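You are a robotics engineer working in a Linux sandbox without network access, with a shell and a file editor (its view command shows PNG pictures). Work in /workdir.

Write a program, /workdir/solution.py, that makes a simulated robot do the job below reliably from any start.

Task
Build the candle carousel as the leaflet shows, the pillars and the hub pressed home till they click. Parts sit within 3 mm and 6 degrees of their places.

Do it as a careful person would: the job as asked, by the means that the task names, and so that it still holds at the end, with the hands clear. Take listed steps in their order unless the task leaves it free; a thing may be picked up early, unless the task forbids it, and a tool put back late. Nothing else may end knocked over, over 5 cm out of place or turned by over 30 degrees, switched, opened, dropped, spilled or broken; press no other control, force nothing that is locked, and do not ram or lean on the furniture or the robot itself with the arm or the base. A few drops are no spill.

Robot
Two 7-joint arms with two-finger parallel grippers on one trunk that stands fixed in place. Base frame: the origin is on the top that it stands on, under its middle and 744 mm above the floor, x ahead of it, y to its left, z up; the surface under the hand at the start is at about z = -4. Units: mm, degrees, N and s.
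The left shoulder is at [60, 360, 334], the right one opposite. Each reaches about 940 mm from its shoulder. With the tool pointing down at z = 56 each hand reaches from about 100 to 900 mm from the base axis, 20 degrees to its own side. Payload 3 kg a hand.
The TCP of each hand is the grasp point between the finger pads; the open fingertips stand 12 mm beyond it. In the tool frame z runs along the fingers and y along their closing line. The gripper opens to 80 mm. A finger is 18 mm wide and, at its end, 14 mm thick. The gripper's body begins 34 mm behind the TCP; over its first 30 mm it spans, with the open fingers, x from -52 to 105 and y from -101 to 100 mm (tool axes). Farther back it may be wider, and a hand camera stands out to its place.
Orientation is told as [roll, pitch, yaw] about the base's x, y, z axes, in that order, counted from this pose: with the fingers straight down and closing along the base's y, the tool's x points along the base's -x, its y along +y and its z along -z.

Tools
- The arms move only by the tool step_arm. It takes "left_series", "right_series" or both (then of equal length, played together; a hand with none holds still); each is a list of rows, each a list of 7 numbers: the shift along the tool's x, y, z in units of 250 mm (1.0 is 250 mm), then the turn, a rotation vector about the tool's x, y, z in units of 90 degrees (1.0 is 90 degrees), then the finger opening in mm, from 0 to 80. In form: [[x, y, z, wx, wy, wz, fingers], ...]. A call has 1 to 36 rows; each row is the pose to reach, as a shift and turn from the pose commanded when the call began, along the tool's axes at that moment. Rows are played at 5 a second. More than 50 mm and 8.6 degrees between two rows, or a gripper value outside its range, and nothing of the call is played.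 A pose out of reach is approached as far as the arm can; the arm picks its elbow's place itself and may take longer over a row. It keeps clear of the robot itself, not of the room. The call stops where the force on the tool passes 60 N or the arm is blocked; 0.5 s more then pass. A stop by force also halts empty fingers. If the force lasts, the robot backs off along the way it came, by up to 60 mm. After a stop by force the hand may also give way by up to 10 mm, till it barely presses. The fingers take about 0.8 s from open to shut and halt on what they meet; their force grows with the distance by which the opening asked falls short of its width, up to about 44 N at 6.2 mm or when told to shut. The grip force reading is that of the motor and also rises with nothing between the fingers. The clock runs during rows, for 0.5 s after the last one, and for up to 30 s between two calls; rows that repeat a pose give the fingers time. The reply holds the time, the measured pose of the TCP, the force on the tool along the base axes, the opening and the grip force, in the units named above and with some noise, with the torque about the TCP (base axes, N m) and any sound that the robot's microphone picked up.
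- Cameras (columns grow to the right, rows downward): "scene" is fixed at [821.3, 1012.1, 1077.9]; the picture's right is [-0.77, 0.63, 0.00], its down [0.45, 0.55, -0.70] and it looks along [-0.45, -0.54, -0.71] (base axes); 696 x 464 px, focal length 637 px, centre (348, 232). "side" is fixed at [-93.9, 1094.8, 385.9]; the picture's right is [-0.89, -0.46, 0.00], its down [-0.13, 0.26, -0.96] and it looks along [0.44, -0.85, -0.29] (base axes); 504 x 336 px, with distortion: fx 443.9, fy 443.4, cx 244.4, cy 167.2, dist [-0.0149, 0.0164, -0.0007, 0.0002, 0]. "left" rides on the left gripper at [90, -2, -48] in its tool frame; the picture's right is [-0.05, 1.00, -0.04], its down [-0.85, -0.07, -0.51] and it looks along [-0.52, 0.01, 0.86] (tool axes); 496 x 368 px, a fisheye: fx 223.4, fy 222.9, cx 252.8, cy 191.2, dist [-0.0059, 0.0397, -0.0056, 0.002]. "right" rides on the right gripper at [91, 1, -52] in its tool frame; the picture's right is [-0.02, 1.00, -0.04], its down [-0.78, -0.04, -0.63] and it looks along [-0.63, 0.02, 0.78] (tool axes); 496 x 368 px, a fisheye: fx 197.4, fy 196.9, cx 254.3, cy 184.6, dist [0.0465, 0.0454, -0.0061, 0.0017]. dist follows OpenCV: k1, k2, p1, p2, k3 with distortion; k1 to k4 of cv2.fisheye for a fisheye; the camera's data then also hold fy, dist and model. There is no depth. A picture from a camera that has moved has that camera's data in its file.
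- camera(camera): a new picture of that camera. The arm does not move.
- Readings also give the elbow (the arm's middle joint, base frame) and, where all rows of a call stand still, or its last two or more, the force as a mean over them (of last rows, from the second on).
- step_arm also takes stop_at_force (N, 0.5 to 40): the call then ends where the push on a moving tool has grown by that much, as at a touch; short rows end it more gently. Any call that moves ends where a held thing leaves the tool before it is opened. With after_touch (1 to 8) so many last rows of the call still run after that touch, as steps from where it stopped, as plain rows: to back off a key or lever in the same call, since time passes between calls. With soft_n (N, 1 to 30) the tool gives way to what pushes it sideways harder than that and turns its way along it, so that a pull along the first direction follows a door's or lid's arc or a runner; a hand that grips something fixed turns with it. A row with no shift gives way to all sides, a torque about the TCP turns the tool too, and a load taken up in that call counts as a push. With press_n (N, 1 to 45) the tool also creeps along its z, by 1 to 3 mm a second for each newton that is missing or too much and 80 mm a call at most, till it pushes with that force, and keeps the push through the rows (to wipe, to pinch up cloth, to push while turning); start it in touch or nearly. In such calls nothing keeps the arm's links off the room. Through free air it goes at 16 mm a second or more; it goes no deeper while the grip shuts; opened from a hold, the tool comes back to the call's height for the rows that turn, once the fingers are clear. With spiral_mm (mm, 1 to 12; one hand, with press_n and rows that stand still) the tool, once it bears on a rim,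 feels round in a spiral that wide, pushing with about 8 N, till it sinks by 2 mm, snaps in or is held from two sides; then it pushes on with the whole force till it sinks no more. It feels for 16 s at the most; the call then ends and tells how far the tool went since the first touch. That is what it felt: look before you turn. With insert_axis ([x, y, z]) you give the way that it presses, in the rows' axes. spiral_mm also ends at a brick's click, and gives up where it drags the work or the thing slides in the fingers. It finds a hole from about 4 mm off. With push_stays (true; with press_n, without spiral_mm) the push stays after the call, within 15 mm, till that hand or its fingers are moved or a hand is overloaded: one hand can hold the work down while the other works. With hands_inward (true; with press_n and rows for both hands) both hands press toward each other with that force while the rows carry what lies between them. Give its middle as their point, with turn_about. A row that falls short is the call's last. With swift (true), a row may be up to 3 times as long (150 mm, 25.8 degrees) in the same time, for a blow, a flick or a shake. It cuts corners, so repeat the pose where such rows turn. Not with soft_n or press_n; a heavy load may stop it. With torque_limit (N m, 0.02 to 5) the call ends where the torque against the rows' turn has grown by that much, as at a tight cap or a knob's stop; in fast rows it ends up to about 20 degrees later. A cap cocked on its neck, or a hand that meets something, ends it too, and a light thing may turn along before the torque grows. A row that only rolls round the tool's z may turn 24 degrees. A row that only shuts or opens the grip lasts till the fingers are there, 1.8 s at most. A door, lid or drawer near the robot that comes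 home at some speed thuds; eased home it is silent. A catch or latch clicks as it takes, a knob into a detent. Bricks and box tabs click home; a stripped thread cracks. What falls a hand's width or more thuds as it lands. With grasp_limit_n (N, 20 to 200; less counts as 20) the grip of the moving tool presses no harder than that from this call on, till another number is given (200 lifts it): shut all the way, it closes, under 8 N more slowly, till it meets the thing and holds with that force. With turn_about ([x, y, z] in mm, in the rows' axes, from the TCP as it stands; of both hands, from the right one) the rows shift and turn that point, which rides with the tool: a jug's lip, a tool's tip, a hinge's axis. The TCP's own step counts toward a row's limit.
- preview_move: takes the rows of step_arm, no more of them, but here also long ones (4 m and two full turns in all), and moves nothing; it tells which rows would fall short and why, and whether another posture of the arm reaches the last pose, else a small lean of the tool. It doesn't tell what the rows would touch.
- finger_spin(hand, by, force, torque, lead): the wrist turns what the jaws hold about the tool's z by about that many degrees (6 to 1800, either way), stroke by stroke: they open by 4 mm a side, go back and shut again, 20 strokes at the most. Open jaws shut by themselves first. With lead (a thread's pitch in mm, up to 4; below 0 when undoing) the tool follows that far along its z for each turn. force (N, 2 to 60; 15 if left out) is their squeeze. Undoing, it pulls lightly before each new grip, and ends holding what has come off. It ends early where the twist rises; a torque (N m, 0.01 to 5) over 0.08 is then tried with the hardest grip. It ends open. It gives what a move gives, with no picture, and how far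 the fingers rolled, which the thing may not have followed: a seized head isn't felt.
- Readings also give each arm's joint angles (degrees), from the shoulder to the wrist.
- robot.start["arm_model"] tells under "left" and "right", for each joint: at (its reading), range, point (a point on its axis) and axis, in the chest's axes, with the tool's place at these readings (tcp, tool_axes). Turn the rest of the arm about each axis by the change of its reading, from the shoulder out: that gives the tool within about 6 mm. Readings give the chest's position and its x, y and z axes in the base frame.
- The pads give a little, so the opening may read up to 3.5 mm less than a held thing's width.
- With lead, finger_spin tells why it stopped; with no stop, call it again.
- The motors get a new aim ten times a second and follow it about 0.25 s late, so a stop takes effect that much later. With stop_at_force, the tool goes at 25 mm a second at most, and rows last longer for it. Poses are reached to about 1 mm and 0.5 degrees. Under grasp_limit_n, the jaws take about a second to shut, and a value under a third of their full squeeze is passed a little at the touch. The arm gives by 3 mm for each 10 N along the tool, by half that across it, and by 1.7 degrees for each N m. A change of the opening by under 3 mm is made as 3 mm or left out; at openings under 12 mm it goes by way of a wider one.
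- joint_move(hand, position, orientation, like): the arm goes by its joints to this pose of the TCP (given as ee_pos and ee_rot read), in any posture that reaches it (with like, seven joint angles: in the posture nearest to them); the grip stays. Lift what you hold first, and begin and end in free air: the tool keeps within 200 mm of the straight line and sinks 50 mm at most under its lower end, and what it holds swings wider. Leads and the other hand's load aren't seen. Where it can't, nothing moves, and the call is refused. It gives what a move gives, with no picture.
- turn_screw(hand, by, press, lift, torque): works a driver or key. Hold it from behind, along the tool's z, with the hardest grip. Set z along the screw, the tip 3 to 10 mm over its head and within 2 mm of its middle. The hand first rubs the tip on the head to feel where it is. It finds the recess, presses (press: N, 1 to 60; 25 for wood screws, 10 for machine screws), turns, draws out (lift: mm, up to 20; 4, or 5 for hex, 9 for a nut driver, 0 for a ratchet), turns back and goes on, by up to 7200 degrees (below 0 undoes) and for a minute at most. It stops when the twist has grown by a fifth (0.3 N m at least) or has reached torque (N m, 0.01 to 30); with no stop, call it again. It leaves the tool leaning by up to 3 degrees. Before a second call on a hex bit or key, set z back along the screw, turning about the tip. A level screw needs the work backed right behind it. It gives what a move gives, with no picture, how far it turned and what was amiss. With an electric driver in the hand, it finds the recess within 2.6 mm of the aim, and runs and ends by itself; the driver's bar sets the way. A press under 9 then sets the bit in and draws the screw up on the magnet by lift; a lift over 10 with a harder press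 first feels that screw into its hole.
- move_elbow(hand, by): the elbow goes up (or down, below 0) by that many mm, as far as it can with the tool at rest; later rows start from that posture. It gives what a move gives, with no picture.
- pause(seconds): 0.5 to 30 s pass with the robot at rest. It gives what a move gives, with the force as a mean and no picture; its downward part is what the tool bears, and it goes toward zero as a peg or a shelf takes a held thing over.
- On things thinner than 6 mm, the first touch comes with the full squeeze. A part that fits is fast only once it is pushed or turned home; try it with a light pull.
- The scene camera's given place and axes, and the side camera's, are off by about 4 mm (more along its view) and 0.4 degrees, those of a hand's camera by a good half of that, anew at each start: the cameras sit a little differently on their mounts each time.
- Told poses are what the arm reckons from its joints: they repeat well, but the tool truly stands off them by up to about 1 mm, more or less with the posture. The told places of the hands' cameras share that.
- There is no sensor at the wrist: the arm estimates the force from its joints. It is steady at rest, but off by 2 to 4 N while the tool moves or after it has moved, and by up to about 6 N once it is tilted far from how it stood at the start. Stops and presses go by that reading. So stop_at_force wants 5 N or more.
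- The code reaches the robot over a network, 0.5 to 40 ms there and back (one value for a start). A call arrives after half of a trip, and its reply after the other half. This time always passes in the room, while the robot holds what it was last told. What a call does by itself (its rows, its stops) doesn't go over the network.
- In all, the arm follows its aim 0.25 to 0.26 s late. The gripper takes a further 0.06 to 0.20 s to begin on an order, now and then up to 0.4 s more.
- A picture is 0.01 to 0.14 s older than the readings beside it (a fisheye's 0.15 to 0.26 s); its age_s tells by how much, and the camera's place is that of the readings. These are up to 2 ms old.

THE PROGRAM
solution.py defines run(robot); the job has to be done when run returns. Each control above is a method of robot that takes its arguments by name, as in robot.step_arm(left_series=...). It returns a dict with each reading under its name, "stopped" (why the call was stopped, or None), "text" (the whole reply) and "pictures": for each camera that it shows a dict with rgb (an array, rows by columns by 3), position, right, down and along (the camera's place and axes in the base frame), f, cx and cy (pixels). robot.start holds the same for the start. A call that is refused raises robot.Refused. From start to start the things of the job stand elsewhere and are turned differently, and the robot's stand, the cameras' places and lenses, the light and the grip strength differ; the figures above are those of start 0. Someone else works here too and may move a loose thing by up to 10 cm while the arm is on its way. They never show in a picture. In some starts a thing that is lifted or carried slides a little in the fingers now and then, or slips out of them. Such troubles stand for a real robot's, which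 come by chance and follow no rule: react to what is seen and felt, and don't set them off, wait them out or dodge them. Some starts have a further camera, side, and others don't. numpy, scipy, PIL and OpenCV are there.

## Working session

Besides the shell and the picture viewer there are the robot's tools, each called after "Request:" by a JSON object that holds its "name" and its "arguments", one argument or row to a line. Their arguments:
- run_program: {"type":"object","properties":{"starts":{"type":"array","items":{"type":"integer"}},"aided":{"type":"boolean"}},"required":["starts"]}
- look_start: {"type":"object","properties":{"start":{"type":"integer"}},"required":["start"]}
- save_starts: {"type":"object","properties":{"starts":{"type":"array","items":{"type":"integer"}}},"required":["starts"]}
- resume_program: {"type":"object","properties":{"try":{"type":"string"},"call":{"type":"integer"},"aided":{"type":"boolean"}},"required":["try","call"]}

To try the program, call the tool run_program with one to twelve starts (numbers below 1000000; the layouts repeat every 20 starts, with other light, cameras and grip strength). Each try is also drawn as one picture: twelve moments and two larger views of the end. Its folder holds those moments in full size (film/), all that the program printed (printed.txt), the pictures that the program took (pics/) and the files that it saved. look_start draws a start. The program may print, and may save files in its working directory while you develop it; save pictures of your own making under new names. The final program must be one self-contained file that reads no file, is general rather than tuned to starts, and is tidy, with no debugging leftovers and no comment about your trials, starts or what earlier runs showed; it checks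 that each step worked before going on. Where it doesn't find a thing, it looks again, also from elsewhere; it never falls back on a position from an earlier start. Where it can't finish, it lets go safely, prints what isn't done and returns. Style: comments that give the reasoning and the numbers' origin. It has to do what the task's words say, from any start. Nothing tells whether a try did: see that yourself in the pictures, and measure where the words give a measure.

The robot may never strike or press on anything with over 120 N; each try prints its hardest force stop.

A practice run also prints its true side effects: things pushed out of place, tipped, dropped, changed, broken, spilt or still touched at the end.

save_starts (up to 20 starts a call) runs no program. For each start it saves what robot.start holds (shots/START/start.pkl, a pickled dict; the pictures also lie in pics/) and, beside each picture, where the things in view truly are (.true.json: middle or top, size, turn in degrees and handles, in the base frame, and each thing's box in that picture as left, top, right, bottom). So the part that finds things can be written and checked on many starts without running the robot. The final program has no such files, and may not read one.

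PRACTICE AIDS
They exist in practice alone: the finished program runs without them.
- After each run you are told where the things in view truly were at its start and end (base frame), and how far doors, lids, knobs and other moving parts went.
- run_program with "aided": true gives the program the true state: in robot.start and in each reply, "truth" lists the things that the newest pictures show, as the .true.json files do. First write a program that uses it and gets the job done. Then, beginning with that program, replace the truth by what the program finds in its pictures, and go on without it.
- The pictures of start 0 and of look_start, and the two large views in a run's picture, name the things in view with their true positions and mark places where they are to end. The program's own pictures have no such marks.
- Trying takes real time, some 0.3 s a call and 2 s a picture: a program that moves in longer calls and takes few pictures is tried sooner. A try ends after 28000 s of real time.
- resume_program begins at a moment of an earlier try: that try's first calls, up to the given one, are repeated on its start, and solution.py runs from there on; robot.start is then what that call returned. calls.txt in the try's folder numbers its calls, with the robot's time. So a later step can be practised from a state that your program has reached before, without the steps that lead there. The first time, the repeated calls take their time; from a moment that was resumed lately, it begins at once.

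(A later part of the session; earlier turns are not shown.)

```bash
cd /workdir && cat src/i_plan.py src/j_survey.py
```

```text
# ---------------------------------------------------------------------------
# Planning one part's move: which part, which seat, which arm, and from which side
# ---------------------------------------------------------------------------
class Seat:
    """A place on another thing. The part goes in over its last depth mm and fits again after period degrees."""

    def __init__(self, kind, owner, local, depth, period):
        self.kind, self.owner, self.local, self.depth, self.period = kind, owner, local, depth, period

    @property
    def pose(self):
        return self.owner.pose @ self.local


# point: lies between the pads. width: of the part there. opening: on the way to it.
# tilts: of the hand against the part's axis, the best first.
Grip = namedtuple("Grip", "point width opening tilts")
STEEP = (0, 10, -10, 17, 24, -20, 32, 40, 48)
LEANING = (20, 25, 15, 30, 36, 42, 50, -20, -30)  # the wrist leans away from the spindle
GRIPS = {
    # Tall parts are held as far down as the gripper's body, 34 mm behind the TCP, allows.
    "spindle": Grip((0, 0, 192), 6, 28, STEEP),
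    "pillar": Grip((0, 0, 148), 16, 36, STEEP),
    "disc": Grip((0, 0, 34), 17, 32, STEEP),
    "toadstool": Grip((0, 0, 41), 28, 44, LEANING),
    "bell": Grip((0, 0, 39), 20, 40, LEANING),
    "tree": Grip((0, 0, 50), 16.5, 36, LEANING),
    "candle": Grip((0, 0, 56), 14, 30, LEANING),
    "crown": Grip((0, 0, 22), 28, 44, STEEP),
    "hub": Grip((0, 0, 34), 58, 76, (0, 15, -15, 25)),
    "vane": Grip((21, 0, 31), 12, 28, STEEP),
}
# On its way down the spindle the disc is held from the side: below 65 degrees the spindle meets the camera.
SIDE_GRIP = Grip((0, 0, 28), 17, 28, (71,))


class Stand:
    """The hand at one end of a move: at grasp in the frame of its subject, which is a thing or a seat."""

    def __init__(self, arm, subject, grasp, opening, rise, balls, failures):
        self.arm, self.subject, self.grasp, self.rise, self.balls = arm, subject, grasp, rise, balls
        self.tool = subject.pose @ grasp
        self.cost = np.inf
        wrist = apply(self.tool, (0, 0, -215)) - arm.chain.shoulder
        if norm(wrist[:2]) > 200 and norm(wrist) < 800:
            hand = arm.hand(opening)
            body = apply(self.tool, hand.skin[hand.skin[:, 2] < -30])
            clutter = RACK_TOP if isinstance(subject, Thing) and not subject.seat else RIM_TOP
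            gap = min(arm.gap(hand, self.tool, balls), body[:, 2].min() - arm.world.table - clutter)
            # The pictures place things to 2 mm; from 14 mm on, more room is worth nothing.
            if gap > 2:
                self.cost = max(14 - gap, 0) ** 2 / 6 + max(norm(wrist) - 620, 0) / 15
                self.cost += abs(wrap(bearing(self.tool[:3, 1]) - 90 - bearing(wrist))) / 120  # the wrist's roll
                self.cost += 10 * sum(np.abs((self.tool - T) / (1, 1, 1, 50)).max() < 0.4 for T in failures)

    @cached_property
    def posture(self):
        """The joints rise mm above this stand, if the arm can come straight down from there; else None.

        Near the shoulder a part can be reached only along the tilted fingers.
        """
        arm, back = self.arm, -self.tool[:3, 2]
        ways = [UP, back / back[2]] if isinstance(self.subject, Thing) and back[2] > 0.6 else [UP]
        for way, joints in product(ways, arm.chain.postures(self.tool)):
            for lift in np.linspace(0, self.rise, 3 + int(self.rise / 80)):
                T = shifted(self.tool, way * lift)
                joints = arm.chain.solve(T, joints)
                if not arm.chain.is_easy(joints) or arm.link_gap(joints, self.balls) < 8:
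                    break
                if way is not UP and arm.gap(arm.hand(40), T, self.balls) < 2:
                    break
            else:
                if any(arm.ways_up(joints, self.balls)):
                    return joints
        return None


Move = namedtuple("Move", "cost pick place grip")


def plan_move(world, arms, things, seats, grip, failures):
    """The cheapest move of one of the things to one of the seats; a part that is held already has no pick."""
    kind, point = things[0].kind, vec(*grip.point) * world.scale
    holder = next((arm for arm in arms if arm.held), None)
    rise = max(things[0].shape.skin[:, 2].max() - point[2] + 35, 50)
    # The part will have left its old place, and the side grip is made to pass the spindle.
    passed = things + (world.all("spindle") if grip is SIDE_GRIP else [])
    turns = range(0, 360, {"vane": 180, "hub": 30, "candle": 12, "pillar": 12}.get(kind, 6))
    best = Move(np.inf, None, None, grip)
    for rank, tilt in enumerate(grip.tilts[:1] if holder else grip.tilts):
        for arm in [holder] if holder else sorted(arms, key=lambda arm: arm.is_parked):
            reluctance = 2 * rank + arm.is_parked
            if reluctance >= best.cost:
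                continue
            grasp = inverse(arm.held.local) if holder else pose(point, tool_axes(0, tilt))
            grasps = {turned: upright(point, turned) @ pose(-point) @ grasp for turned in turns}
            picks = [(0, None, 0)]
            if not holder:
                around = {thing: arm.fixtures([thing]) for thing in things}
                stands = [(turned, Stand(arm, thing, grasps[turned], grip.opening, rise, around[thing], failures))
                          for thing in things for turned in turns]
                picks = [(turned, stand, stand.cost) for turned, stand in stands if reluctance + stand.cost < best.cost]
            balls, moves = arm.fixtures(passed), []
            for seat, turned in product(seats, turns):
                fitting = [(pick, cost) for azimuth, pick, cost in picks if (azimuth - turned) % seat.period == 0]
                if fitting:
                    place = Stand(arm, seat, grasps[turned], grip.width + 7, seat.depth + 25, balls, failures)
                    moves += [Move(reluctance + cost + place.cost, pick, place, grip) for pick, cost in fitting]
            for move in sorted(moves, key=lambda move: move.cost):
                if move.cost < best.cost and all(end.posture is not None for end in (move.pick, move.place) if end):
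                    best = move
    return best


# ---------------------------------------------------------------------------
# Keeping the picture of the table true: the first survey, and the search for what has moved
# ---------------------------------------------------------------------------
class Lookout:
    def __init__(self, world, arms):
        self.world, self.arms = world, arms

    def sweep(self, arm, x=350, height=365):
        """Views of this arm's half of the table; tilted by 30 degrees, its camera looks straight down."""
        arm.other.park()
        views = [arm.look_from(arm.viewpoint(vec(x + ahead, y * arm.side, height + up), 0, tilt)
                               for up in (0, 60, 160) for ahead, tilt in ((0, 30), (50, 30), (0, 15)))
                 for y in (540, 370, 200, 30)]
        return [view for view in views if view]

    def survey(self):
        """Finds every thing, the table's height, the parts' scale and the cameras' true places."""
        world, views = self.world, []
        # The arm that stands farther out has the freer way.
        for arm in sorted(self.arms, key=lambda arm: -arm.side * arm.pose[1, 3]):
            arm.park()
        for arm in self.arms:
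            own = self.sweep(arm)
            arm.camera.gains = np.median([white_balance(view.rgb) for view in own], axis=0)
            for view in own:
                view.balance()
            find_pads(arm.camera, own)
            views += own
        for x in (250, 480, None):
            if world.all("base") or self.find_base(views):
                if world.add_missing(views):
                    break
            if x:
                views += [view for arm in self.arms[::-1] for view in self.sweep(arm, x)]
        for kind, count in COUNTS.items():
            if len(world.all(kind)) < count:
                raise Failed(f"only {len(world.all(kind))} of {count} were found: {kind}")
        world.unknown = TRAY_FLOOR
        for arm, size_doubt in zip(self.arms[::-1], (0.02, 0.001)):
            self.calibrate_camera(arm, size_doubt)
        for thing in world.things:
            seen = world.sight_loose(thing.kind, views, thing.pose, [thing])
            if thing.kind != "base" and seen.agreement > SEEN:
                thing.pose = seen.pose

    def find_base(self, views):
        """The sizes vary by some percent, so several are tried."""
        world = self.world
        for scale in (0.96, 0.93, 0.99, 0.90, 1.02):
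            world.resize(scale)
            if world.add_missing(views, ["base"]):
                base = world.the("base")
                for arm in self.arms:
                    own = nearest([view for view in views if view.camera is arm.camera], base.middle)
                    self.adopt(*calibrate(arm.camera, own, base.shape, base.pose, 0.03))
                return True
        return False

    def adopt(self, base_pose, size):
        self.world.the("base").pose = base_pose
        self.world.table = base_pose[2, 3]
        self.world.resize(self.world.scale * size)

    def calibrate_camera(self, arm, size_doubt):
        """Close views of the bare base, from both sides and with the fingers at several openings."""
        world, base = self.world, self.world.the("base")
        arm.other.park()
        for _ in range(3):
            heading, views = bearing(base.middle - arm.chain.shoulder), []
            for yaw, tilt, height, opening in ((-90, 0, 104, 80), (0, 40, 134, 50), (0, 0, 84, 20), (90, 0, 104, 80)):
                arm.grip(opening)
                view = arm.look_from(pose(base.pose[:3, 3] + polar(15, heading + yaw + swing, height + up),
                                          tool_axes(heading + yaw + swing, tilt + more))
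                                     for up in (0, 40, 90, 160) for more in (0, 20, -20) for swing in (0, 25, -25))
                if view and self.follow_moves(arm, view):
                    break
                views += [view] if view else []
            else:
                for _ in range(2):
                    self.adopt(*calibrate(arm.camera, views, base.shape, base.pose, size_doubt, world.solids([base])))
                return
        raise Failed("the base does not stay in its place")

    def follow_moves(self, arm, view):
        """Finds again whatever the view shows to have left its place; tells whether the arm went to look."""
        gone = [thing for thing in self.world.things if thing.parent is None and self.world.is_gone(thing, view)]
        for thing in gone:
            self.find_again(arm, thing)
        return bool(gone)

    def find_again(self, arm, thing):
        world = self.world
        print(f"the {thing.kind} is not where it was")
        riders = [other for other in world.things if other.rides_on(thing)]
        world.unknown = max(apply(other.pose, other.shape.skin)[:, 2].max() for other in riders) - world.table
        try:
            views = []
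            for sides in ((-50, 50), (0, 100)):
                views += arm.look_around(thing.middle, sides=sides)
                for T in world.search(thing.kind, views, thing.pose[:3, 3], 140, without=riders):
                    # Of the turns that look alike, the one nearest to the old keeps the mounted parts right.
                    period = PERIODS.get(thing.kind, 1)
                    swing = bearing(T[:3, 0]) - bearing(thing.pose[:3, 0])
                    thing.doubts += norm(T[:3, 3] - thing.pose[:3, 3]) < 5
                    thing.pose = T @ upright((0, 0, 0), -period * round(swing / period))
                    return
            raise Failed(f"the {thing.kind} was not found again")
        finally:
            world.unknown = TRAY_FLOOR
```

```bash
cd /workdir && cat src/k_build.py && cat dev/hooks.py dev/build.py
```

```text
# ---------------------------------------------------------------------------
# Building
# ---------------------------------------------------------------------------
# The leaflet's steps, in its order. A place is (part, what it goes on, radius, angle, height, depth of the fit).
STEPS = [
    [("spindle", "base", 0, 0, 22, 24)],
    [("disc", "base", 0, 0, 52, 185)],
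    [(kind, "disc", PEG_RING, angle, 7, 9.5) for kind, (_, angle) in SPOTS.items()],
    [("candle", "base", CANDLE_RING, angle, 23.5, 14.5) for angle in (30, 150, 270)],
    [("pillar", "base", PILLAR_RING, angle, 24, 16) for angle in (90, 210, 330)],
    [("crown", "base", 0, 0, 190.4, 46)],
    [("hub", "crown", 0, 0, 33, 14)],
    [("vane", "hub", VANE_RING, angle, 21.7, 17.5) for angle in range(0, 360, 60)],
]
RACKED = ("spindle", "candle", "pillar", "vane")  # they are drawn out of a hole
CLICKING = ("pillar", "hub")
THREADED = ("disc", "crown", "hub")  # they go over the spindle


class Builder:
    def __init__(self, robot):
        self.world = World()
        self.arms = left, right = [Arm(robot, name, self.world) for name in ("left", "right")]
        left.other, right.other = right, left
        self.lookout = Lookout(self.world, self.arms)
        self.seats = {}
        self.failures = []  # tool poses at which something went wrong

    def open_seats(self, step):
        """The seats of a step that are still empty."""
        scale = self.world.scale
        for place in step:
            if place not in self.seats:
                kind, owner, radius, angle, height, depth = place
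                period = 120 if kind == "disc" else PERIODS.get(kind, 1)
                self.seats[place] = Seat(kind, self.world.the(owner), upright(polar(radius, angle, height) * scale, angle),
                                         depth * scale, period)
        taken = [thing.seat for thing in self.world.things]
        return [self.seats[place] for place in step if self.seats[place] not in taken]

    def build(self):
        setbacks = 0
        while True:
            seats = next(filter(None, map(self.open_seats, STEPS)), None)
            if not seats:
                return
            try:
                self.advance(seats)
                setbacks = 0 if not any(arm.held for arm in self.arms) else setbacks
            except Failed as failure:
                print(f"{seats[0].kind}: {failure}")
                setbacks += 1
                if setbacks > 3:
                    raise
                self.recover()

    def recover(self):
        for arm in self.arms:
            if arm.held and arm.width < 2:
                raise Failed("lost")

    def next_move(self, seats):
        world, moves = self.world, []
        held = [arm.held for arm in self.arms if arm.held]
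        for kind in sorted({thing.kind for thing in held or seats}):
            things = held or [thing for thing in world.all(kind) if thing.seat not in self.seats.values()]
            goals, grip = [seat for seat in seats if seat.kind == kind], GRIPS[kind]
            if kind == "disc" and (things[0].seat or (held and lean_of(held[0].local) < 120)):
                grip = SIDE_GRIP
            elif kind == "disc":
                # From the side the hand can't get low enough on the tray: the disc is first stood on a socket.
                goals = [Seat(kind, world.the("base"), pose(polar(PILLAR_RING, angle, 39.5) * world.scale), 0, 60)
                         for angle in (90, 210, 330)]
            moves.append(plan_move(world, self.arms, things, goals, grip, self.failures))
        move = min(moves, key=lambda move: move.cost)
        if not move.place:
            raise Failed("no hand can take it to its place")
        return move

    def advance(self, seats):
        """Picks up the next part, or puts the held one in its place."""
        move = self.next_move(seats)
        if move.pick:
            self.pick(move.pick, move.grip)
        else:
            self.place(move.place, move.grip)

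    def sight(self, thing, views):
        """Corrects the pose of a thing that no hand holds."""
        if thing.seat or thing.kind == "base":
            seen = self.world.sight_mounted(thing, views)
        else:
            seen = self.world.sight_loose(thing.kind, views, thing.pose, [thing])
        if seen.agreement > 0.45:
            thing.pose = seen.pose
        elif thing.kind != "base" or seen.count > 100:  # the held disc may hide all of the base
            raise Failed(f"the {thing.kind} does not show where it should be")

    def pick(self, stand, grip):
        arm, thing = stand.arm, stand.subject
        arm.other.park()
        arm.grip(grip.opening)
        self.failures.append(stand.tool)
        arm.travel(stand.posture)
        views = [arm.look()]
        if self.lookout.follow_moves(arm, views[0]):
            self.failures.pop()
            return
        if thing.seat:
            self.sight(self.world.the("base"), views)
        self.sight(thing, views)
        goal = thing.pose @ stand.grasp
        if norm(turn_of(goal[:3, :3].T @ stand.tool[:3, :3])) > 10:
            self.failures.pop()
            return
        above = arm.pose
        arm.move(shifted(goal, 0.7 * (above - stand.tool)[:3, 3]))
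        if arm.feel(goal):
            arm.move(above)
            raise Failed("the fingers touched something on their way down")
        views.append(arm.look())
        self.sight(thing, views)
        arm.settle(thing.pose @ stand.grasp)
        arm.grip(0)
        # Under the full squeeze the pads give by up to 3.5 mm.
        if not -5 < arm.width - grip.width * self.world.scale < 2:
            width = arm.width
            arm.grip(grip.opening)
            arm.move(above)
            raise Failed(f"the fingers shut to {width:.1f} mm")
        thing.attach(arm)
        arm.move(shifted(arm.pose, thing.pose[:3, 2] * (30 if thing.kind in RACKED else 8)), 50)
        self.failures.pop()

    def sight_held(self, arm, views):
        thing = arm.held
        seen = Sighting([(thing.shape, np.eye(4))], views, thing.local, (1, 0.7, 1, 0.7, 1.5, 4),
                        self.world.solids(), np.eye(4), in_hand=True)
        if seen.agreement < 0.45:
            raise Failed(f"the {thing.kind} does not show in the fingers as it was taken")
        thing.local = seen.pose
        for view in views:
            view.load = [(thing.shape, view.tool @ thing.local)]

    def place(self, stand, grip):
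        arm, seat, thing = stand.arm, stand.subject, stand.arm.held
        spun = stand.grasp @ thing.local  # the part's turn in its seat

        def over(height):
            return seat.pose @ pose(UP * height) @ spun

        self.failures.append(stand.tool)
        arm.travel(stand.posture)
        views = [arm.look()]
        if self.lookout.follow_moves(arm, views[0]):
            self.failures.pop()
            return
        self.sight_held(arm, views)
        self.sight(self.world.the("base"), views)
        if seat.owner.seat:
            self.sight(seat.owner, views)
        if thing.kind in THREADED and seat.depth:
            self.thread(arm, seat, over)
        else:
            arm.settle(over(seat.depth + 4), thing.local)
            views.append(arm.look())
            self.sight_held(arm, views[-1:])
            self.sight(seat.owner, views)
            arm.settle(over(seat.depth + 2), thing.local)
        arm.feel(over(-1.5) @ inverse(thing.local), 12)
        short = (inverse(seat.pose) @ thing.pose)[2, 3]
        if thing.kind in CLICKING and short < seat.depth - 3:
            self.press(arm)
        elif short > 2:
            arm.move(shifted(arm.pose, UP * 10))
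            raise Failed(f"it stopped {short:.1f} mm above its place")
        self.failures.pop()
        thing.attach(seat.owner, seat)
        arm.grip(arm.width + (9 if thing.kind in ("vane", *SPOTS) else 16))
        if grip is SIDE_GRIP:
            arm.move(arm.pose @ pose((0, 0, -30)))
        arm.move(shifted(arm.pose, UP * 45))
        self.sight(thing, [arm.look()])

    def thread(self, arm, seat, over):
        """Brings the held part over the spindle's tip, and down to where it is nearly home."""
        thing, spindle = arm.held, self.world.the("spindle")
        above, views = arm.pose, []
        backward = bearing(above[:3, 1]) - 90
        for side in (-1, 1):  # the part hides the tip, so it is moved aside
            for angle in (55, 75, 90, 30):
                aside = shifted(above, polar(110 if thing.kind == "disc" else 50, backward + side * angle))
                if arm.can_step(aside):
                    arm.move(aside)
                    views.append(arm.look())
                    break
        self.sight_held(arm, views)
        self.sight(spindle, views)
        tip = apply(spindle.pose, UP * spindle.shape.skin[:, 2].max())
        lean = (tip - seat.pose[:3, 3]) * (1, 1, 0)
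        arm.move(shifted(above, lean))
        arm.settle(shifted(over(seat.depth + 3), lean), thing.local)
        if thing.kind != "hub":
            for height, share, speed in ((seat.depth - 22, 1, 12), (seat.depth - 24, 0, 12), (15, 0, 25)):
                if arm.feel(shifted(over(height), share * lean) @ inverse(thing.local), speed):
                    arm.move(shifted(arm.pose, UP * (above[2, 3] - arm.pose[2, 3])), 50)
                    raise Failed("it caught on the spindle")
            arm.settle(over(14), thing.local)

    def press(self, arm):
        """Presses the held part down till it clicks. The arm gives by 3 mm for 10 N, so a step adds some 7 N."""
        start, rest = arm.pose, arm.force
        for step in range(1, 13):
            clicked = "click" in arm.line(shifted(arm.pose, -2 * UP))["text"]
            if clicked or norm(arm.force - rest) > 48:  # no fit needs more than 42 N
                break
        arm.line(shifted(arm.pose, UP * max(2 * step - (start[2, 3] - arm.pose[2, 3]) - 1, 0)))
        if not clicked:
            raise Failed("it did not click")


def run(robot):
    builder = Builder(robot)
    builder.lookout.survey()
    builder.build()
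    for arm in builder.arms:
        arm.park()


# ======================= DEV HOOKS =======================
import pickle, sys, time, traceback, base64, zlib, io, os, builtins
np.set_printoptions(suppress=True, precision=2, linewidth=200)
class Rec:
    def __init__(s, robot, n0=0):
        s.r=robot; s.start=robot.start; s.Refused=robot.Refused; s.log=[('start',None,robot.start)]; s.n=n0; s.clock=0; s.truth=robot.start.get('truth')
    def __getattr__(s, name):
        def f(**k):
            s.n+=1
            try: o=getattr(s.r,name)(**k)
            except s.Refused as e: s.log.append((name,k,str(e))); raise
            if name!='camera': o={a:b for a,b in o.items() if a not in('pictures','truth')}
            else: s.truth=o.get('truth'); o['pictures'][k['camera']]['n']=s.n
            s.clock=o.get('clock',s.clock); s.log.append((name,k,o))
            extra=[l for l in o['text'].split('\n') if l.startswith('heard')]
            if o.get('stopped') or extra: D('>>',name,o.get('stopped'),extra)
            return o
        return f
REC=None; SNAPS={}; SIGHTS=[]
def D(*a): builtins.print(f'[{REC.n} {REC.clock:.0f}s]',*a)
def print(*a): D('!!',*a)
def P(T): return f'{T[:3,3].round(1)} lean {lean_of(T):.1f} yaw {bearing(T[:3,0]):.1f}'
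def wrapm(cls,name):
    def deco(f):
        old=getattr(cls,name); setattr(cls,name,lambda s,*a,**k:f(old,s,*a,**k))
    return deco
TN={'carousel base':'base','spindle':'spindle','carousel disc':'disc','fir tree':'tree','toadstool':'toadstool','wooden bell':'bell','three-armed crown':'crown','vane':'vane','small red candle':'candle'}
def TR(thing):
    c=[t for t in REC.truth or [] if TN.get(t['name'])==thing.kind]
    if not c: return ''
    t=min(c,key=lambda t:norm(vec(*t['centre'])-thing.middle)); return f"| true mid-mine {(vec(*t['centre'])-thing.middle).round(1)} foot {t['foot_top_z'][0]} tilt {t['tilt']} yaw {t['yaw']}"
@wrapm(View,'__init__')
def _(old,s,camera,picture,opening): old(s,camera,picture,opening); s.n=picture.get('n')
@wrapm(Sighting,'__init__')
def _(old,s,members,views,guess,*a,**k):
    old(s,members,views,guess,*a,**k); s.in_hand=k.get('in_hand'); s.views=views; Sighting.last=s
def keep(tag):
    if os.environ.get('REPLAY'): SIGHTS.append((REC.n,tag,Sighting.last))
@wrapm(Builder,'sight')
def _(old,s,thing,views,*a,**k):
    T=thing.pose
    try: return old(s,thing,views,*a,**k)
    finally:
        S=Sighting.last; keep(thing.kind)
        D('  sight',thing.kind,f'agr {S.agreement:.2f} n {S.count} d',(S.pose-T)[:3,3].round(1),'rot',turn_of(S.pose[:3,:3]@T[:3,:3].T).round(1),('in seat '+P(inverse(thing.seat.pose)@S.pose)) if thing.seat else '',TR(thing))
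@wrapm(Builder,'sight_held')
def _(old,s,arm,views,*a,**k):
    th=arm.held; T=th.local
    try: return old(s,arm,views,*a,**k)
    finally:
        S=Sighting.last; keep('held '+th.kind); M=S.pose@inverse(T)
        D('  held',th.kind,f'agr {S.agreement:.2f} n {S.count} tcp',M[:3,3].round(1),'rot',turn_of(M[:3,:3]).round(1),'foot',(S.pose-T)[:3,3].round(1),'w',arm.width,TR(th))
@wrapm(Arm,'feel')
def _(old,s,goal,*a,**k):
    F=s.force; r=old(s,goal,*a,**k); D('  feel',r,'miss',(s.pose-goal)[:3,3].round(1),'dF',(s.force-F).round(1)); return r
for nm in ('pick','place'):
    @wrapm(Builder,nm)
    def _(old,s,stand,grip,nm=nm):
        a=stand.arm; D(nm.upper(),(a.held or stand.subject).kind,a.name,stand.tool[:3,3].round(),f'yaw {wrap(bearing(stand.tool[:3,1])-90):.0f} tilt {np.degrees(np.arcsin(stand.tool[2,0])):.0f} cost {stand.cost:.1f} q',stand.posture.round(),f'cpu {time.process_time():.0f}')
        r=old(s,stand,grip)
        if nm=='pick': D('  width',a.width,'exp',round(grip.width*s.world.scale,1))
        return r
@wrapm(Builder,'press')
def _(old,s,arm,*a):
    z=arm.pose[2,3]; n=len(REC.log)
    try: return old(s,arm,*a)
    finally: D('  press',[(round(o[arm.name+'_ee_pos'][2]-z,1),round(o[arm.name+'_wrist_force'][2])) for _,_,o in REC.log[n-1:] if arm.name+'_ee_pos' in o])
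@wrapm(Lookout,'adopt')
def _(old,s,T,size):
    old(s,T,size); D('  adopt',P(T),'scale',round(s.world.scale,4),[(inverse(a.camera.told)@a.camera.mount)[:3,3].round(1) for a in s.arms],TR(s.world.the('base')))
@wrapm(World,'search')
def _(old,s,kind,*a,**k):
    t=time.process_time(); r=old(s,kind,*a,**k); D('  search',kind,[T[:3,3].round().tolist() for T in r],f'{time.process_time()-t:.1f}s'); return r
class Pk(pickle.Pickler):
    def persistent_id(s,o):
        if isinstance(o,Rec): return 'REC'
        if isinstance(o,type) and globals().get(o.__name__) is o and o.__module__==Thing.__module__: return o.__name__
class Un(pickle.Unpickler):
    def persistent_load(s,k): return globals()[k]
def snap(b):
    for a in b.arms: a._hands.clear()
    f=io.BytesIO(); Pk(f).dump(b); return zlib.compress(f.getvalue())
class Stop(BaseException): pass
@wrapm(Builder,'advance')
def _(old,s,seats):
    SNAPS[REC.n]=snap(s)
    if seats[0].kind==STOP_AT: raise Stop()
    return old(s,seats)
@wrapm(Builder,'__init__')
def _(old,s,robot):
    global BUILDER
    BUILDER=s
    if not RESUME: return old(s,robot)
    s.__dict__=Un(io.BytesIO(zlib.decompress(base64.b64decode(RESUME[1])))).load().__dict__; Lookout.survey=lambda s:None
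real_run=run
def run(robot):
    global REC
    REC=Rec(robot,RESUME[0] if RESUME else 0)
    try: real_run(REC); D('RETURNED')
    except Stop: D('STOPPED')
    except Exception: builtins.print(traceback.format_exc()[-1200:])
    if not os.environ.get('REPLAY'):
        pickle.dump(REC.log,open('log.pkl','wb')); pickle.dump(SNAPS,open('snaps.pkl','wb')); builtins.print(' '*3000)
"build.py [final] [stop=kind] [resume=run:call]"
import sys,glob,pickle,base64
o=dict(a.split('=') if '=' in a else (a,1) for a in sys.argv[1:])
src='\n\n\n'.join(open(f).read().strip('\n') for f in sorted(glob.glob('/workdir/src/*.py')))+'\n'
if 'final' not in o:
    R=None
    if 'resume' in o:
        r,n=o['resume'].split(':'); R=(int(n),base64.b64encode(pickle.load(open(f'/workdir/runs/{r}/snaps.pkl','rb'))[int(n)]).decode())
    src+=open('/workdir/dev/hooks.py').read()+f"STOP_AT={o.get('stop')!r}\nRESUME={R!r}\n"
    if 'extra' in o: src+=open(o['extra']).read()
compile(src,'s','exec'); open(o.get('out','/workdir/solution.py'),'w').write(src); print(len(src.split('\n')),'lines')
```

```bash
cd /workdir && cat dev/pr.sh dev/ed.py dev/pics.py dev/replay.py dev/show.py; ls runs/013_start2; tail -c 6000 runs/013_start2/printed.txt | head -c 3500
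```

```text
#!/bin/bash
# pr.sh run from-pattern [maxlines]
sed -n "/$2/,\$p" /workdir/runs/$1/printed.txt | grep -v '^ *$' | grep -v '^    \|^  File' | sed 's/  */ /g' | cut -c1-230 | head -${3:-60}
def sub(f,a,b):
    import glob
    p=glob.glob(f'/workdir/src/{f}*.py')[0] if '/' not in f else f; s=open(p).read()
    assert s.count(a)==1,(f,s.count(a),a[:80]); open(p,'w').write(s.replace(a,b))
def span(f,a,z,b):
    "replace from a up to (not including) z"
    import glob
    p=glob.glob(f'/workdir/src/{f}*.py')[0] if '/' not in f else f; s=open(p).read()
    assert s.count(a)==1,(f,s.count(a),a[:80]); i=s.index(a); j=s.index(z,i+1) if z else len(s); open(p,'w').write(s[:i]+b+s[j:])
"pics.py run:n,n,.. ... -> v/a.png (rotated by 180)"
import sys,pickle,cv2,numpy as np
ims=[]
for a in sys.argv[1:]:
    r,ns=a.split(':'); log=pickle.load(open(f'/workdir/runs/{r}/log.pkl','rb'))
    P={p['n']:p for n,k,o in log if n=='camera' for p in o['pictures'].values()}
    for n in ns.split(','):
        im=P[int(n)]['rgb'][::-1,::-1,::-1].copy(); cv2.putText(im,f'{r} {n}',(3,14),0,.5,(0,255,255)); ims.append(im)
c=min(3,len(ims)); ims+=[0*ims[0]]*(-len(ims)%c)
cv2.imwrite('/workdir/v/a.png',np.vstack([np.hstack(ims[i:i+c]) for i in range(0,len(ims),c)]))
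"replay(run, own=True): runs the run's own solution.py (or the current src) against its recorded replies; returns its globals"
import os,sys,subprocess,pickle,io,contextlib
os.environ['REPLAY']='1'
class End(BaseException): pass
class Tape:
    class Refused(Exception): pass
    def __init__(s,log,upto): s.log=log; s.start=log[0][2]; s.i=0; s.upto=upto
    def __getattr__(s,name):
        def f(**k):
            s.i+=1
            if s.i>=len(s.log) or s.i>s.upto or s.log[s.i][0]!=name: raise End()
            o=s.log[s.i][2]
            if isinstance(o,str): raise s.Refused(o)
            return o
        return f
def replay(run,upto=1e9,own=True,quiet=True):
    p=f'/workdir/runs/{run}/solution.py'
    if not own:
        tail=[l for l in open(p) if l.startswith('RESUME=')]; p=f'/tmp/rp_{os.getpid()}.py'
        subprocess.run(['python3','/workdir/dev/build.py','out='+p],capture_output=True); open(p,'a').write(''.join(tail))
    G={'__name__':'sol'}; exec(compile(open(p).read(),p,'exec'),G)
    with contextlib.redirect_stdout(io.StringIO() if quiet else sys.stdout):
        try: G['run'](Tape(pickle.load(open(f'/workdir/runs/{run}/log.pkl','rb')),upto-(G['RESUME'][0] if G['RESUME'] else 0)))
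        except End: pass
    return G
"show.py run n1 n2 ... : overlays of the sightings made at these call numbers"
from lab import *
from replay import replay
ns=list(map(int,sys.argv[2:])); G=replay(sys.argv[1],max(ns)); ims=[]
for n,tag,S in G['SIGHTS']:
    if n in ns:
        for v in S.views:
            im=overlay(v,[(l,v.tool@S.pose if S.in_hand else S.pose) for l in S.lines if l.view is v],400)
            cv2.putText(im,f'{n} {tag} pic{v.n}',(3,14),0,.5,(0,255,255)); ims.append(im)
save(ims,'/workdir/v/a.png')
calls.txt
film
film.png
log.pkl
pics
printed.txt
snaps.pkl
solution.py
.0
[266 346s]   held tree agr 0.93 n 46 tcp [-0.1 -0.   0. ] rot [-0.   0.1 -0.1] foot [-0.   0.   0.1] w 15.5 | true mid-mine [-1.2 -0.1 -0.4] foot 68.0 tilt 2 yaw -58.0
[266 346s]   sight disc agr 0.82 n 839 d [-0.1 -0.  -0.3] rot [-0.2 -0.  -0. ] in seat [-0.2  0.1 -0.9] lean 2.4 yaw 0.5 | true mid-mine [-1.  -0.3 -0.5] foot 45.0 tilt 2 yaw 40.0
[268 349s]   feel False miss [ 0.2 -0.  -0.1] dF [ 0.  -1.3  2. ]
[272 352s]   sight tree agr 0.91 n 40 d [-0.2 -0.1 -0. ] rot [1.5 0.9 0.5] in seat [-0.1 -0.3 -1.6] lean 1.9 yaw 18.2 | true mid-mine [-0.9 -0.4 -1.4] foot 52.0 tilt 2 yaw -58.0
[272 352s] PICK toadstool right [238. 319.  42.] yaw -55 tilt 24 cost 11.2 q [ 71.  38.   2. 104.  41.  27.  92.] cpu 5
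[281 372s]   sight toadstool agr 0.84 n 63 d [ 2.2 -1.3  0.2] rot [-0.2  0.7  0. ]  | true mid-mine [-0.1  0.6  0.2] foot 3.0 tilt 0 yaw 119.0
[283 375s]   feel False miss [-0.1 -0.4 -0.6] dF [-1.   2.3  2.6]
[285 376s]   sight toadstool agr 0.94 n 214 d [-0.6 -0.2  1.3] rot [-0.7  0.2  0.8]  | true mid-mine [ 0.4  0.5 -1.1] foot 3.0 tilt 0 yaw 119.0
[291 381s]   width 24.8 exp 26.8
[291 381s] PLACE toadstool right [379.  62.  95.] yaw 45 tilt 23 cost 2.0 q [ 53.  25.  -0. 113.   2.  65.   7.] cpu 5
[291 381s] !! toadstool: the right arm has no free way
[291 381s] PLACE toadstool right [379.  62.  95.] yaw 45 tilt 23 cost 12.0 q [ 53.  25.  -0. 113.   2.  65.   7.] cpu 6
[291 381s] !! toadstool: the right arm has no free way
[291 381s] PLACE toadstool right [378.  62.  94.] yaw 129 tilt 26 cost 19.0 q [ 59.  19.   0. 125. -35.  48. -44.] cpu 6
[291 381s] !! toadstool: the right arm has no free way
[291 381s] PLACE toadstool right [379.  62.  95.] yaw 45 tilt 23 cost 22.0 q [ 53.  25.  -0. 113.   2.  65.   7.] cpu 6
[291 381s] !! toadstool: the right arm has no free way
Traceback (most recent call last):
  File "solution.py", line 1769, in run
    try: real_run(REC); D('RETURNED')
         ~~~~~~~~^^^^^
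  File "solution.py", line 1666, in run
    builder.build()
    ~~~~~~~~~~~~~^^
  File "solution.py", line 1489, in build
    self.advance(seats)
    ~~~~~~~~~~~~^^^^^^^
  File "solution.py", line 1695, in <lambda>
    old=getattr(cls,name); setattr(cls,name,lambda s,*a,**k:f(old,s,*a,**k))
                                                            ~^^^^^^^^^^^^^^
  File "solution.py", line 1758, in _
    return old(s,seats)
  File "solution.py", line 1527, in advance
    self.place(move.place, move.grip)
    ~~~~~~~~~~^^^^^^^^^^^^^^^^^^^^^^^
  File "solution.py", line 1695, in <lambda>
    old=getattr(cls,name); setattr(cls,name,lambda s,*a,**k:f(old,s,*a,**k))
                                                            ~^^^^^^^^^^^^^^
  File "solution.py", line 1730, in _
    r=old(s,stand,grip)
  File "solution.py", line 1594, in place
    arm.travel(stand.posture)
    ~~~~~~~~~~^^^^^^^^^^^^^^^
  File "solution.py", line 1158, in travel
    raise Failed(f"the {self.name} arm has no free way")
<run_path>.Failed: the right arm has no free way

                                                                                                                                                                                                                                                                                                                                                                                                                                                                                                                     
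```

View /workdir/start0/pics/000_scene.png

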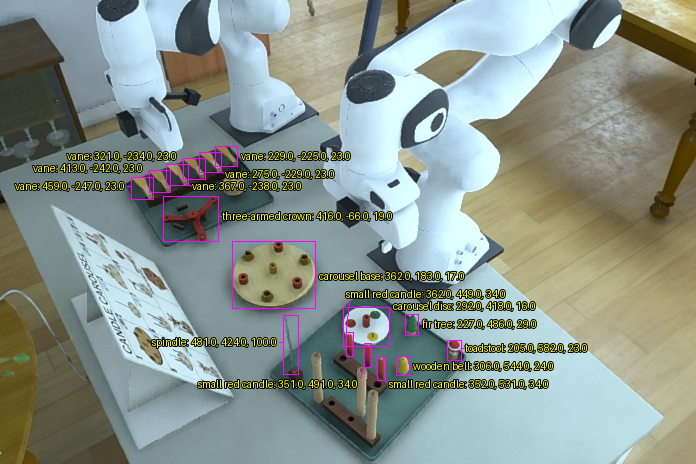

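```bash
cd /workdir && cat dev/lab.py | head -80 && cat dev/t14.py && cat > dev/snapl.py <<'E'
"load(run,n): the Builder of a snapshot, with the current src"
import subprocess,pickle,io,zlib,os
def load(run,n):
    p=f'/tmp/sl_{os.getpid()}.py'; subprocess.run(['python3','/workdir/dev/build.py','out='+p],capture_output=True)
    G={'__name__':'sol'}; exec(compile(open(p).read(),p,'exec'),G)
    class R: n=0; clock=0; truth=None
    G['REC']=R()
    b=G['Un'](io.BytesIO(zlib.decompress(pickle.load(open(f'/workdir/runs/{run}/snaps.pkl','rb'))[n]))).load()
    return G,b
E
cat > dev/t15.py <<'E'
from snapl import load
G,b=load('013_start2',291); globals().update(G)
a=b.arms[1]; balls=a.surroundings(); print(a.joints,a.pose[:3,3],b.arms[0].joints,b.arms[0].pose[:3,3])
j=a.joints; T=a.pose
for k in range(9):
    print(T[:3,3].round(),j.round(),a.room(T,balls),a.link_gap(j,balls),a.room(T,a.fixtures()),a.link_gap(j,a.fixtures()))
    T=shifted(T,40*UP); j=a.chain.solve(T,j)
    if j is None: break
print(len(list(a.ways_up(a.joints,balls))))
E
cd dev && python3 t15.py
```

```text
import pickle,glob,sys,time
src=''.join(open(f).read() for f in sorted(glob.glob('/workdir/src/*.py')))
open('/tmp/lab_src.py','w').write(src)
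exec(compile(src,'/tmp/lab_src.py','exec'))
np.set_printoptions(suppress=True,precision=2,linewidth=200)
def loadrun(path,gains=True):
    log=pickle.load(open(path,'rb')); cams={}; V={}
    for tag,p,T,w in log:
        key=p['f'],p['cx']; Th=p.get('holder',T); wh=p.get('hw',w); T=p.get('tool',T); w=p.get('w',w)
        if key not in cams:
            cams[key]=Camera(p,T); cams[key].gains=white_balance(p['rgb'])
        V[tag]=View(cams[key],p,w); V[tag].truth=p.get('truth'); V[tag].raw=p['rgb']; V[tag].holder=Th; V[tag].hw=wh; V[tag].tag=tag
    return V
def truth(v,n): return [t for t in v.truth if t['name']==n]
def tpose(t): return upright((*t['centre'][:2],t['foot_top_z'][0]),t['yaw'])
def overlay(v,items,size=480,pad=8,edges=True):
    "items: (line, T)"
    items=[(l,T) for l,T in items if len(l.points)]
    if not items: return np.zeros((size,size,3),np.uint8)
    P=np.vstack([v.pixels(apply(T,l.points)) for l,T in items]); c=(P.min(0)+P.max(0))/2; r=(P.max(0)-P.min(0)).max()/2+pad; k=size/2/r
    M=np.array([[-k,0,size/2+k*c[0]],[0,-k,size/2+k*c[1]]])
    im=cv2.warpAffine(v.rgb,M,(size,size),flags=cv2.INTER_CUBIC); im=(255*np.clip(im/np.percentile(im,99.5),0,1)**0.8).astype(np.uint8)[:,:,::-1].copy()
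    for l,T in items:
        ok=(np.abs(l.misses(T))<1.2)&(l.trust>0.15) if hasattr(l,'edges') else np.ones(len(l.points),bool)
        for p,o in zip(v.pixels(apply(T,l.points)),ok):
            q=M@np.r_[p,1]; cv2.circle(im,(int(q[0]*16),int(q[1]*16)),16,(255,255,0) if o else (255,0,255),-1,cv2.LINE_AA,4)
    return im
def save(ims,path,cols=4):
    ims=list(ims)
    pad=lambda m,h,w:np.pad(m,((0,h-m.shape[0]),(0,w-m.shape[1]),(0,0)))
    rows=[np.hstack([pad(m,max(k.shape[0] for k in ims[i:i+cols]),m.shape[1]) for m in ims[i:i+cols]]) for i in range(0,len(ims),cols)]
    cv2.imwrite(path,np.vstack([pad(r,r.shape[0],max(k.shape[1] for k in rows)) for r in rows]))
STARTS=[0,1,2,3,5,6,7,8,9,12,19]
def calrun(s):
    "views of run 006 with calibrated cameras; returns V, scale, base pose"
    import os
    V=loadrun(f'/workdir/runs/006_start{s}/log.pkl'); f=f'/tmp/cal{s}.pkl'
    t=truth(V['right_cal0'],'carousel base')[0]; sc=t['size'][0]/200
    if os.path.exists(f): M=pickle.load(open(f,'rb'))
    else:
        M={}
        for h in ('right','left'):
            vs=[V[f'{h}_cal{i}'] for i in range(4)]; cam=vs[0].camera; find_pads(cam,[V[h+'_survey']])
            if h=='left' and s in (2,5,6,9,19): vs=[V['left_survey'],V['left_tray0']]; calibrate(cam,vs,Shape(base_solids(),sc),tpose(truth(V['left_survey'],'carousel base')[0] if truth(V['left_survey'],'carousel base') else t),.003)
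            else: calibrate(cam,vs,Shape(base_solids(),sc),tpose(t),.003)
            M[h]=cam.mount
        pickle.dump(M,open(f,'wb'))
    for h in M: V[h+'_survey'].camera.mount=M[h]
    return V,sc,tpose(t)
def crop(v,pt,half,size=380,aspect=1.0,up=UP):
    "upright plane through pt facing the camera, ticks each 10 mm"
    x=unit(np.cross(pt-v.eye,up)); y=-up if aspect<1 else np.cross(unit(pt-v.eye),x); W=int(size*aspect)
    P=pt+np.linspace(-half*aspect,half*aspect,W)[None,:,None]*x+np.linspace(-half,half,size)[:,None,None]*y
    im=cv2.remap(v.rgb,v.pixels(P).astype(np.float32),None,cv2.INTER_CUBIC)
    im=(255*np.clip(im/np.percentile(im,99.5),0,1)**.7).astype(np.uint8)[:,:,::-1].copy()
    for t in np.arange(-(half//10)*10,half,10):
        u=int((t+half)/2/half*size); cv2.line(im,(0,u),(12 if t==0 else 6,u),(0,255,255)); u=u-size//2+W//2; cv2.line(im,(u,0),(u,12 if t==0 else 6),(0,255,255))
    return im
def top(v,c,half,size=640):
    g=np.linspace(half,-half,size); P=np.asarray(c,float)+g[:,None,None]*vec(1,0,0)+g[None,:,None]*vec(0,1,0)
    im=cv2.remap(v.rgb,v.pixels(P).astype(np.float32),None,cv2.INTER_CUBIC)
    return (255*np.clip(im/np.percentile(im,99.5),0,1)**.7).astype(np.uint8)[:,:,::-1].copy()
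def tri(obs,z=None):
    "obs: (view,(x,y) in the 180-degree-rotated picture)"
    from scipy.optimize import least_squares
    f=lambda p:np.concatenate([v.pixels(p)-(np.array(v.raw.shape[1::-1])-1-px) for v,px in obs]+([[p[2]-z]] if z is not None else []))
    r=least_squares(f,vec(*obs[0][0].eye[:2],30)); return r.x,r.fun
def holders(s): return {t:(p.get('holder'),p.get('hw')) for t,p,T,w in pickle.load(open(f'/workdir/runs/006_start{s}/log.pkl','rb'))}
NAMES={'carousel base':'base','spindle':'spindle','carousel disc':'disc','fir tree':'tree','toadstool':'toadstool','wooden bell':'bell','three-armed crown':'crown','vane':'vane','small red candle':'candle'}
def true_pose(t,sc):
    k=NAMES[t['name']]
    if k=='vane': return pose(vec(*t['centre'][:2],t['foot_top_z'][0]+3.2)-polar(44.4*sc,t['yaw']),turn(UP*t['yaw'])@turn((0,2,0)))
    if k=='crown': return upright(vec(*t['centre'])-polar(18.5*sc,t['yaw'],10.5*sc),t['yaw']+30)
    return tpose(t)
"plans on true layouts"
from lab import *
import json
class R0:
    pass
for s in map(int,sys.argv[1:]):
    r=R0(); r.start=pickle.load(open(f'/workdir/shots/{s}/start.pkl','rb')); b=Builder(r); w=b.world
    tr={(t['name'],*t['centre']):t for f in glob.glob(f'/workdir/shots/{s}/pics/*.true.json') for t in json.load(open(f))['things'] if t['name'] in NAMES}
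    t=[t for t in tr.values() if t['name']=='carousel base'][0]; sc=t['size'][0]/200; w.resize(sc); w.table=t['foot_top_z'][0]; w.unknown=TRAY_FLOOR
    w.things=[Thing(NAMES[t['name']],w.shapes[NAMES[t['name']]],true_pose(t,sc)) for t in tr.values()]
    w.things.append(Thing('leaflet',w.shapes['leaflet'],pose((550,t['centre'][1],w.table)))); out=[]
    t0=time.time()
    for st in STEPS[:3]:
        try:
          while b.open_seats(st):
                _,p,q,g=b.next_move(b.open_seats(st)); p.subject.pose=q.tool@inverse(p.grasp); p.subject.attach(q.subject.owner,q.subject)
                out.append(f'{p.subject.kind[:3]}:{p.arm.name[0]}{np.degrees(np.arcsin(q.tool[2,0])):.0f}/{p.cost:.0f}/{q.cost:.0f}')
        except Failed as e: out.append(f'FAIL {[x.kind for x in b.open_seats(st)]}')
    print(s,*out,round(time.time()-t0),flush=True)
[0 0s] !! [ 57.8  46.7  17.3  99.8  20.3  23.  104.8] [240.9 317.2  50.8] [-60.3 -33.   -0.8 130.3  -0.4  82.7  -0.8] [240.5 690.2 470. ]
[0 0s] !! [241. 317.  51.] [ 58.  47.  17. 100.  20.  23. 105.] 7.23194551065357 44.131870898478724 7.23194551065357 44.131870898478724
[0 0s] !! [241. 317.  91.] [ 58.  42.  17. 101.  20.  26. 106.] 6.5322987914674115 33.5618367767878 6.5322987914674115 33.5618367767878
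[0 0s] !! [241. 317. 131.] [ 58.  37.  17. 102.  20.  29. 108.] 11.868161155801204 28.98469792964221 11.868161155801204 28.98469792964221
[0 0s] !! [241. 317. 171.] [ 58.  33.  17. 103.  20.  33. 109.] -6.416554229901948 30.44101733685099 -6.416554229901948 30.44101733685099
[0 0s] !! [241. 317. 211.] [ 57.  29.  17. 102.  19.  37. 111.] -17.389489781865876 37.7990945864164 -17.389489781865876 37.7990945864164
[0 0s] !! [241. 317. 251.] [ 57.  26.  17. 101.  19.  42. 113.] -16.780701266289526 50.5688849908488 -16.780701266289526 50.5688849908488
[0 0s] !! [241. 317. 291.] [ 57.  23.  16.  99.  19.  46. 114.] -10.265027583250912 68.0389392967466 -10.265027583250912 68.0389392967466
[0 0s] !! [241. 317. 331.] [ 57.  21.  16.  96.  18.  51. 116.] -4.413145042722704 83.78557564200128 -4.413145042722704 89.43126085068741
[0 0s] !! [241. 317. 371.] [ 57.  19.  16.  93.  17.  56. 118.] 10.04076131490541 69.65778215498369 10.04076131490541 114.01379257158334
[0 0s] !! 0
```

```bash
cd /workdir && cat > /tmp/e.py <<'E'
import sys; sys.path.insert(0,'/workdir/dev')
from ed import *
span('h_','    def ways_up','    def route','''    def ways_up(self, joints, balls):
        """Yields the ways from this posture up into clear air, as (tool poses, last posture).

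        Close to a shoulder they bend away from it: it bulges, and the elbow can't fold all the way.
        """
        path = [self.chain.forward(joints)[0]]
        outward = unit(min(((path[0][:3, 3] - arm.chain.shoulder) * (1, 1, 0) for arm in (self, self.other)), key=norm))
        room = self.room(path[0], balls)
        for _ in range(10):
            if self.is_clear(joints, balls):
                yield path, joints
            for out, needed in ((0, room - 4), (15, room), (35, room)):
                T = shifted(path[-1], 40 * UP + out * outward)
                higher = self.chain.solve(T, joints)
                if self.chain.is_easy(higher) and all(self.room(between(path[-1], T, share), balls) > min(8, needed)
                                                      for share in ((0.33, 0.67, 1) if out else (1,))):
                    break
            else:
                return
            path, joints = [*path, T], higher

''')
E
python3 /tmp/e.py; cd dev; python3 t15.py | tail -1; cd ..; python3 dev/build.py resume=013_start2:272
```

```text
[0 0s] !! 4
1778 lines
```

Request:
{"name": "resume_program", "arguments": {
  "try": "013_start2",
  "call": 272,
  "aided": true
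}}

```text
start 2: the program ran to its end; ended at 494 s after 115 calls; force stops 0; side effects: cc candle0 is still touched; picture: runs/014_start2/film.png
truly, at the start (base frame, mm): carousel base middle [368.0, 30.0, 20.0], turned -81.0 degrees; spindle middle [478.0, 236.0, 106.0], turned -87.0 degrees; carousel disc middle [292.0, 244.0, 19.0], turned -8.0 degrees; fir tree middle [250.0, 397.0, 33.0], turned -27.0 degrees; toadstool middle [241.0, 318.0, 26.0], turned 119.0 degrees; wooden bell middle [299.0, 367.0, 27.0], turned 170.0 degrees; three-armed crown middle [471.0, -229.0, 25.0], turned -90.0 degrees; vane middle [290.0, -355.0, 27.0], turned -90.0 degrees; vane middle [338.0, -355.0, 27.0], turned -90.0 degrees; vane middle [386.0, -354.0, 27.0], turned -90.0 degrees; vane middle [433.0, -354.0, 27.0], turned -90.0 degrees; vane middle [481.0, -354.0, 27.0], turned -90.0 degrees; vane middle [529.0, -353.0, 27.0], turned -90.0 degrees; small red candle middle [384.0, 371.0, 38.0], turned -171.0 degrees; small red candle middle [361.0, 337.0, 38.0], turned 164.0 degrees; small red candle middle [388.0, 279.0, 38.0], turned 102.0 degrees
truly, at the end (base frame, mm): carousel base middle [368.0, 30.0, 20.0], turned -81.0 degrees; spindle middle [367.0, 28.0, 122.0], turned -115.0 degrees; carousel disc middle [367.0, 29.0, 64.0], turned 41.0 degrees; fir tree middle [389.0, 4.0, 83.0], turned -57.0 degrees; toadstool middle [378.0, 60.0, 77.0], turned -142.0 degrees; wooden bell middle [335.0, 22.0, 77.0], turned -36.0 degrees; three-armed crown middle [471.0, -229.0, 25.0], turned -90.0 degrees; vane middle [290.0, -355.0, 27.0], turned -90.0 degrees; vane middle [338.0, -355.0, 27.0], turned -90.0 degrees; vane middle [386.0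, -354.0, 27.0], turned -90.0 degrees; vane middle [433.0, -354.0, 27.0], turned -90.0 degrees; vane middle [481.0, -354.0, 27.0], turned -90.0 degrees; vane middle [529.0, -353.0, 27.0], turned -90.0 degrees; small red candle middle [386.0, 369.0, 68.0], turned -171.0 degrees; small red candle middle [292.0, 18.0, 55.0], turned 105.0 degrees; small red candle middle [416.0, -29.0, 54.0], turned 103.0 degrees
```

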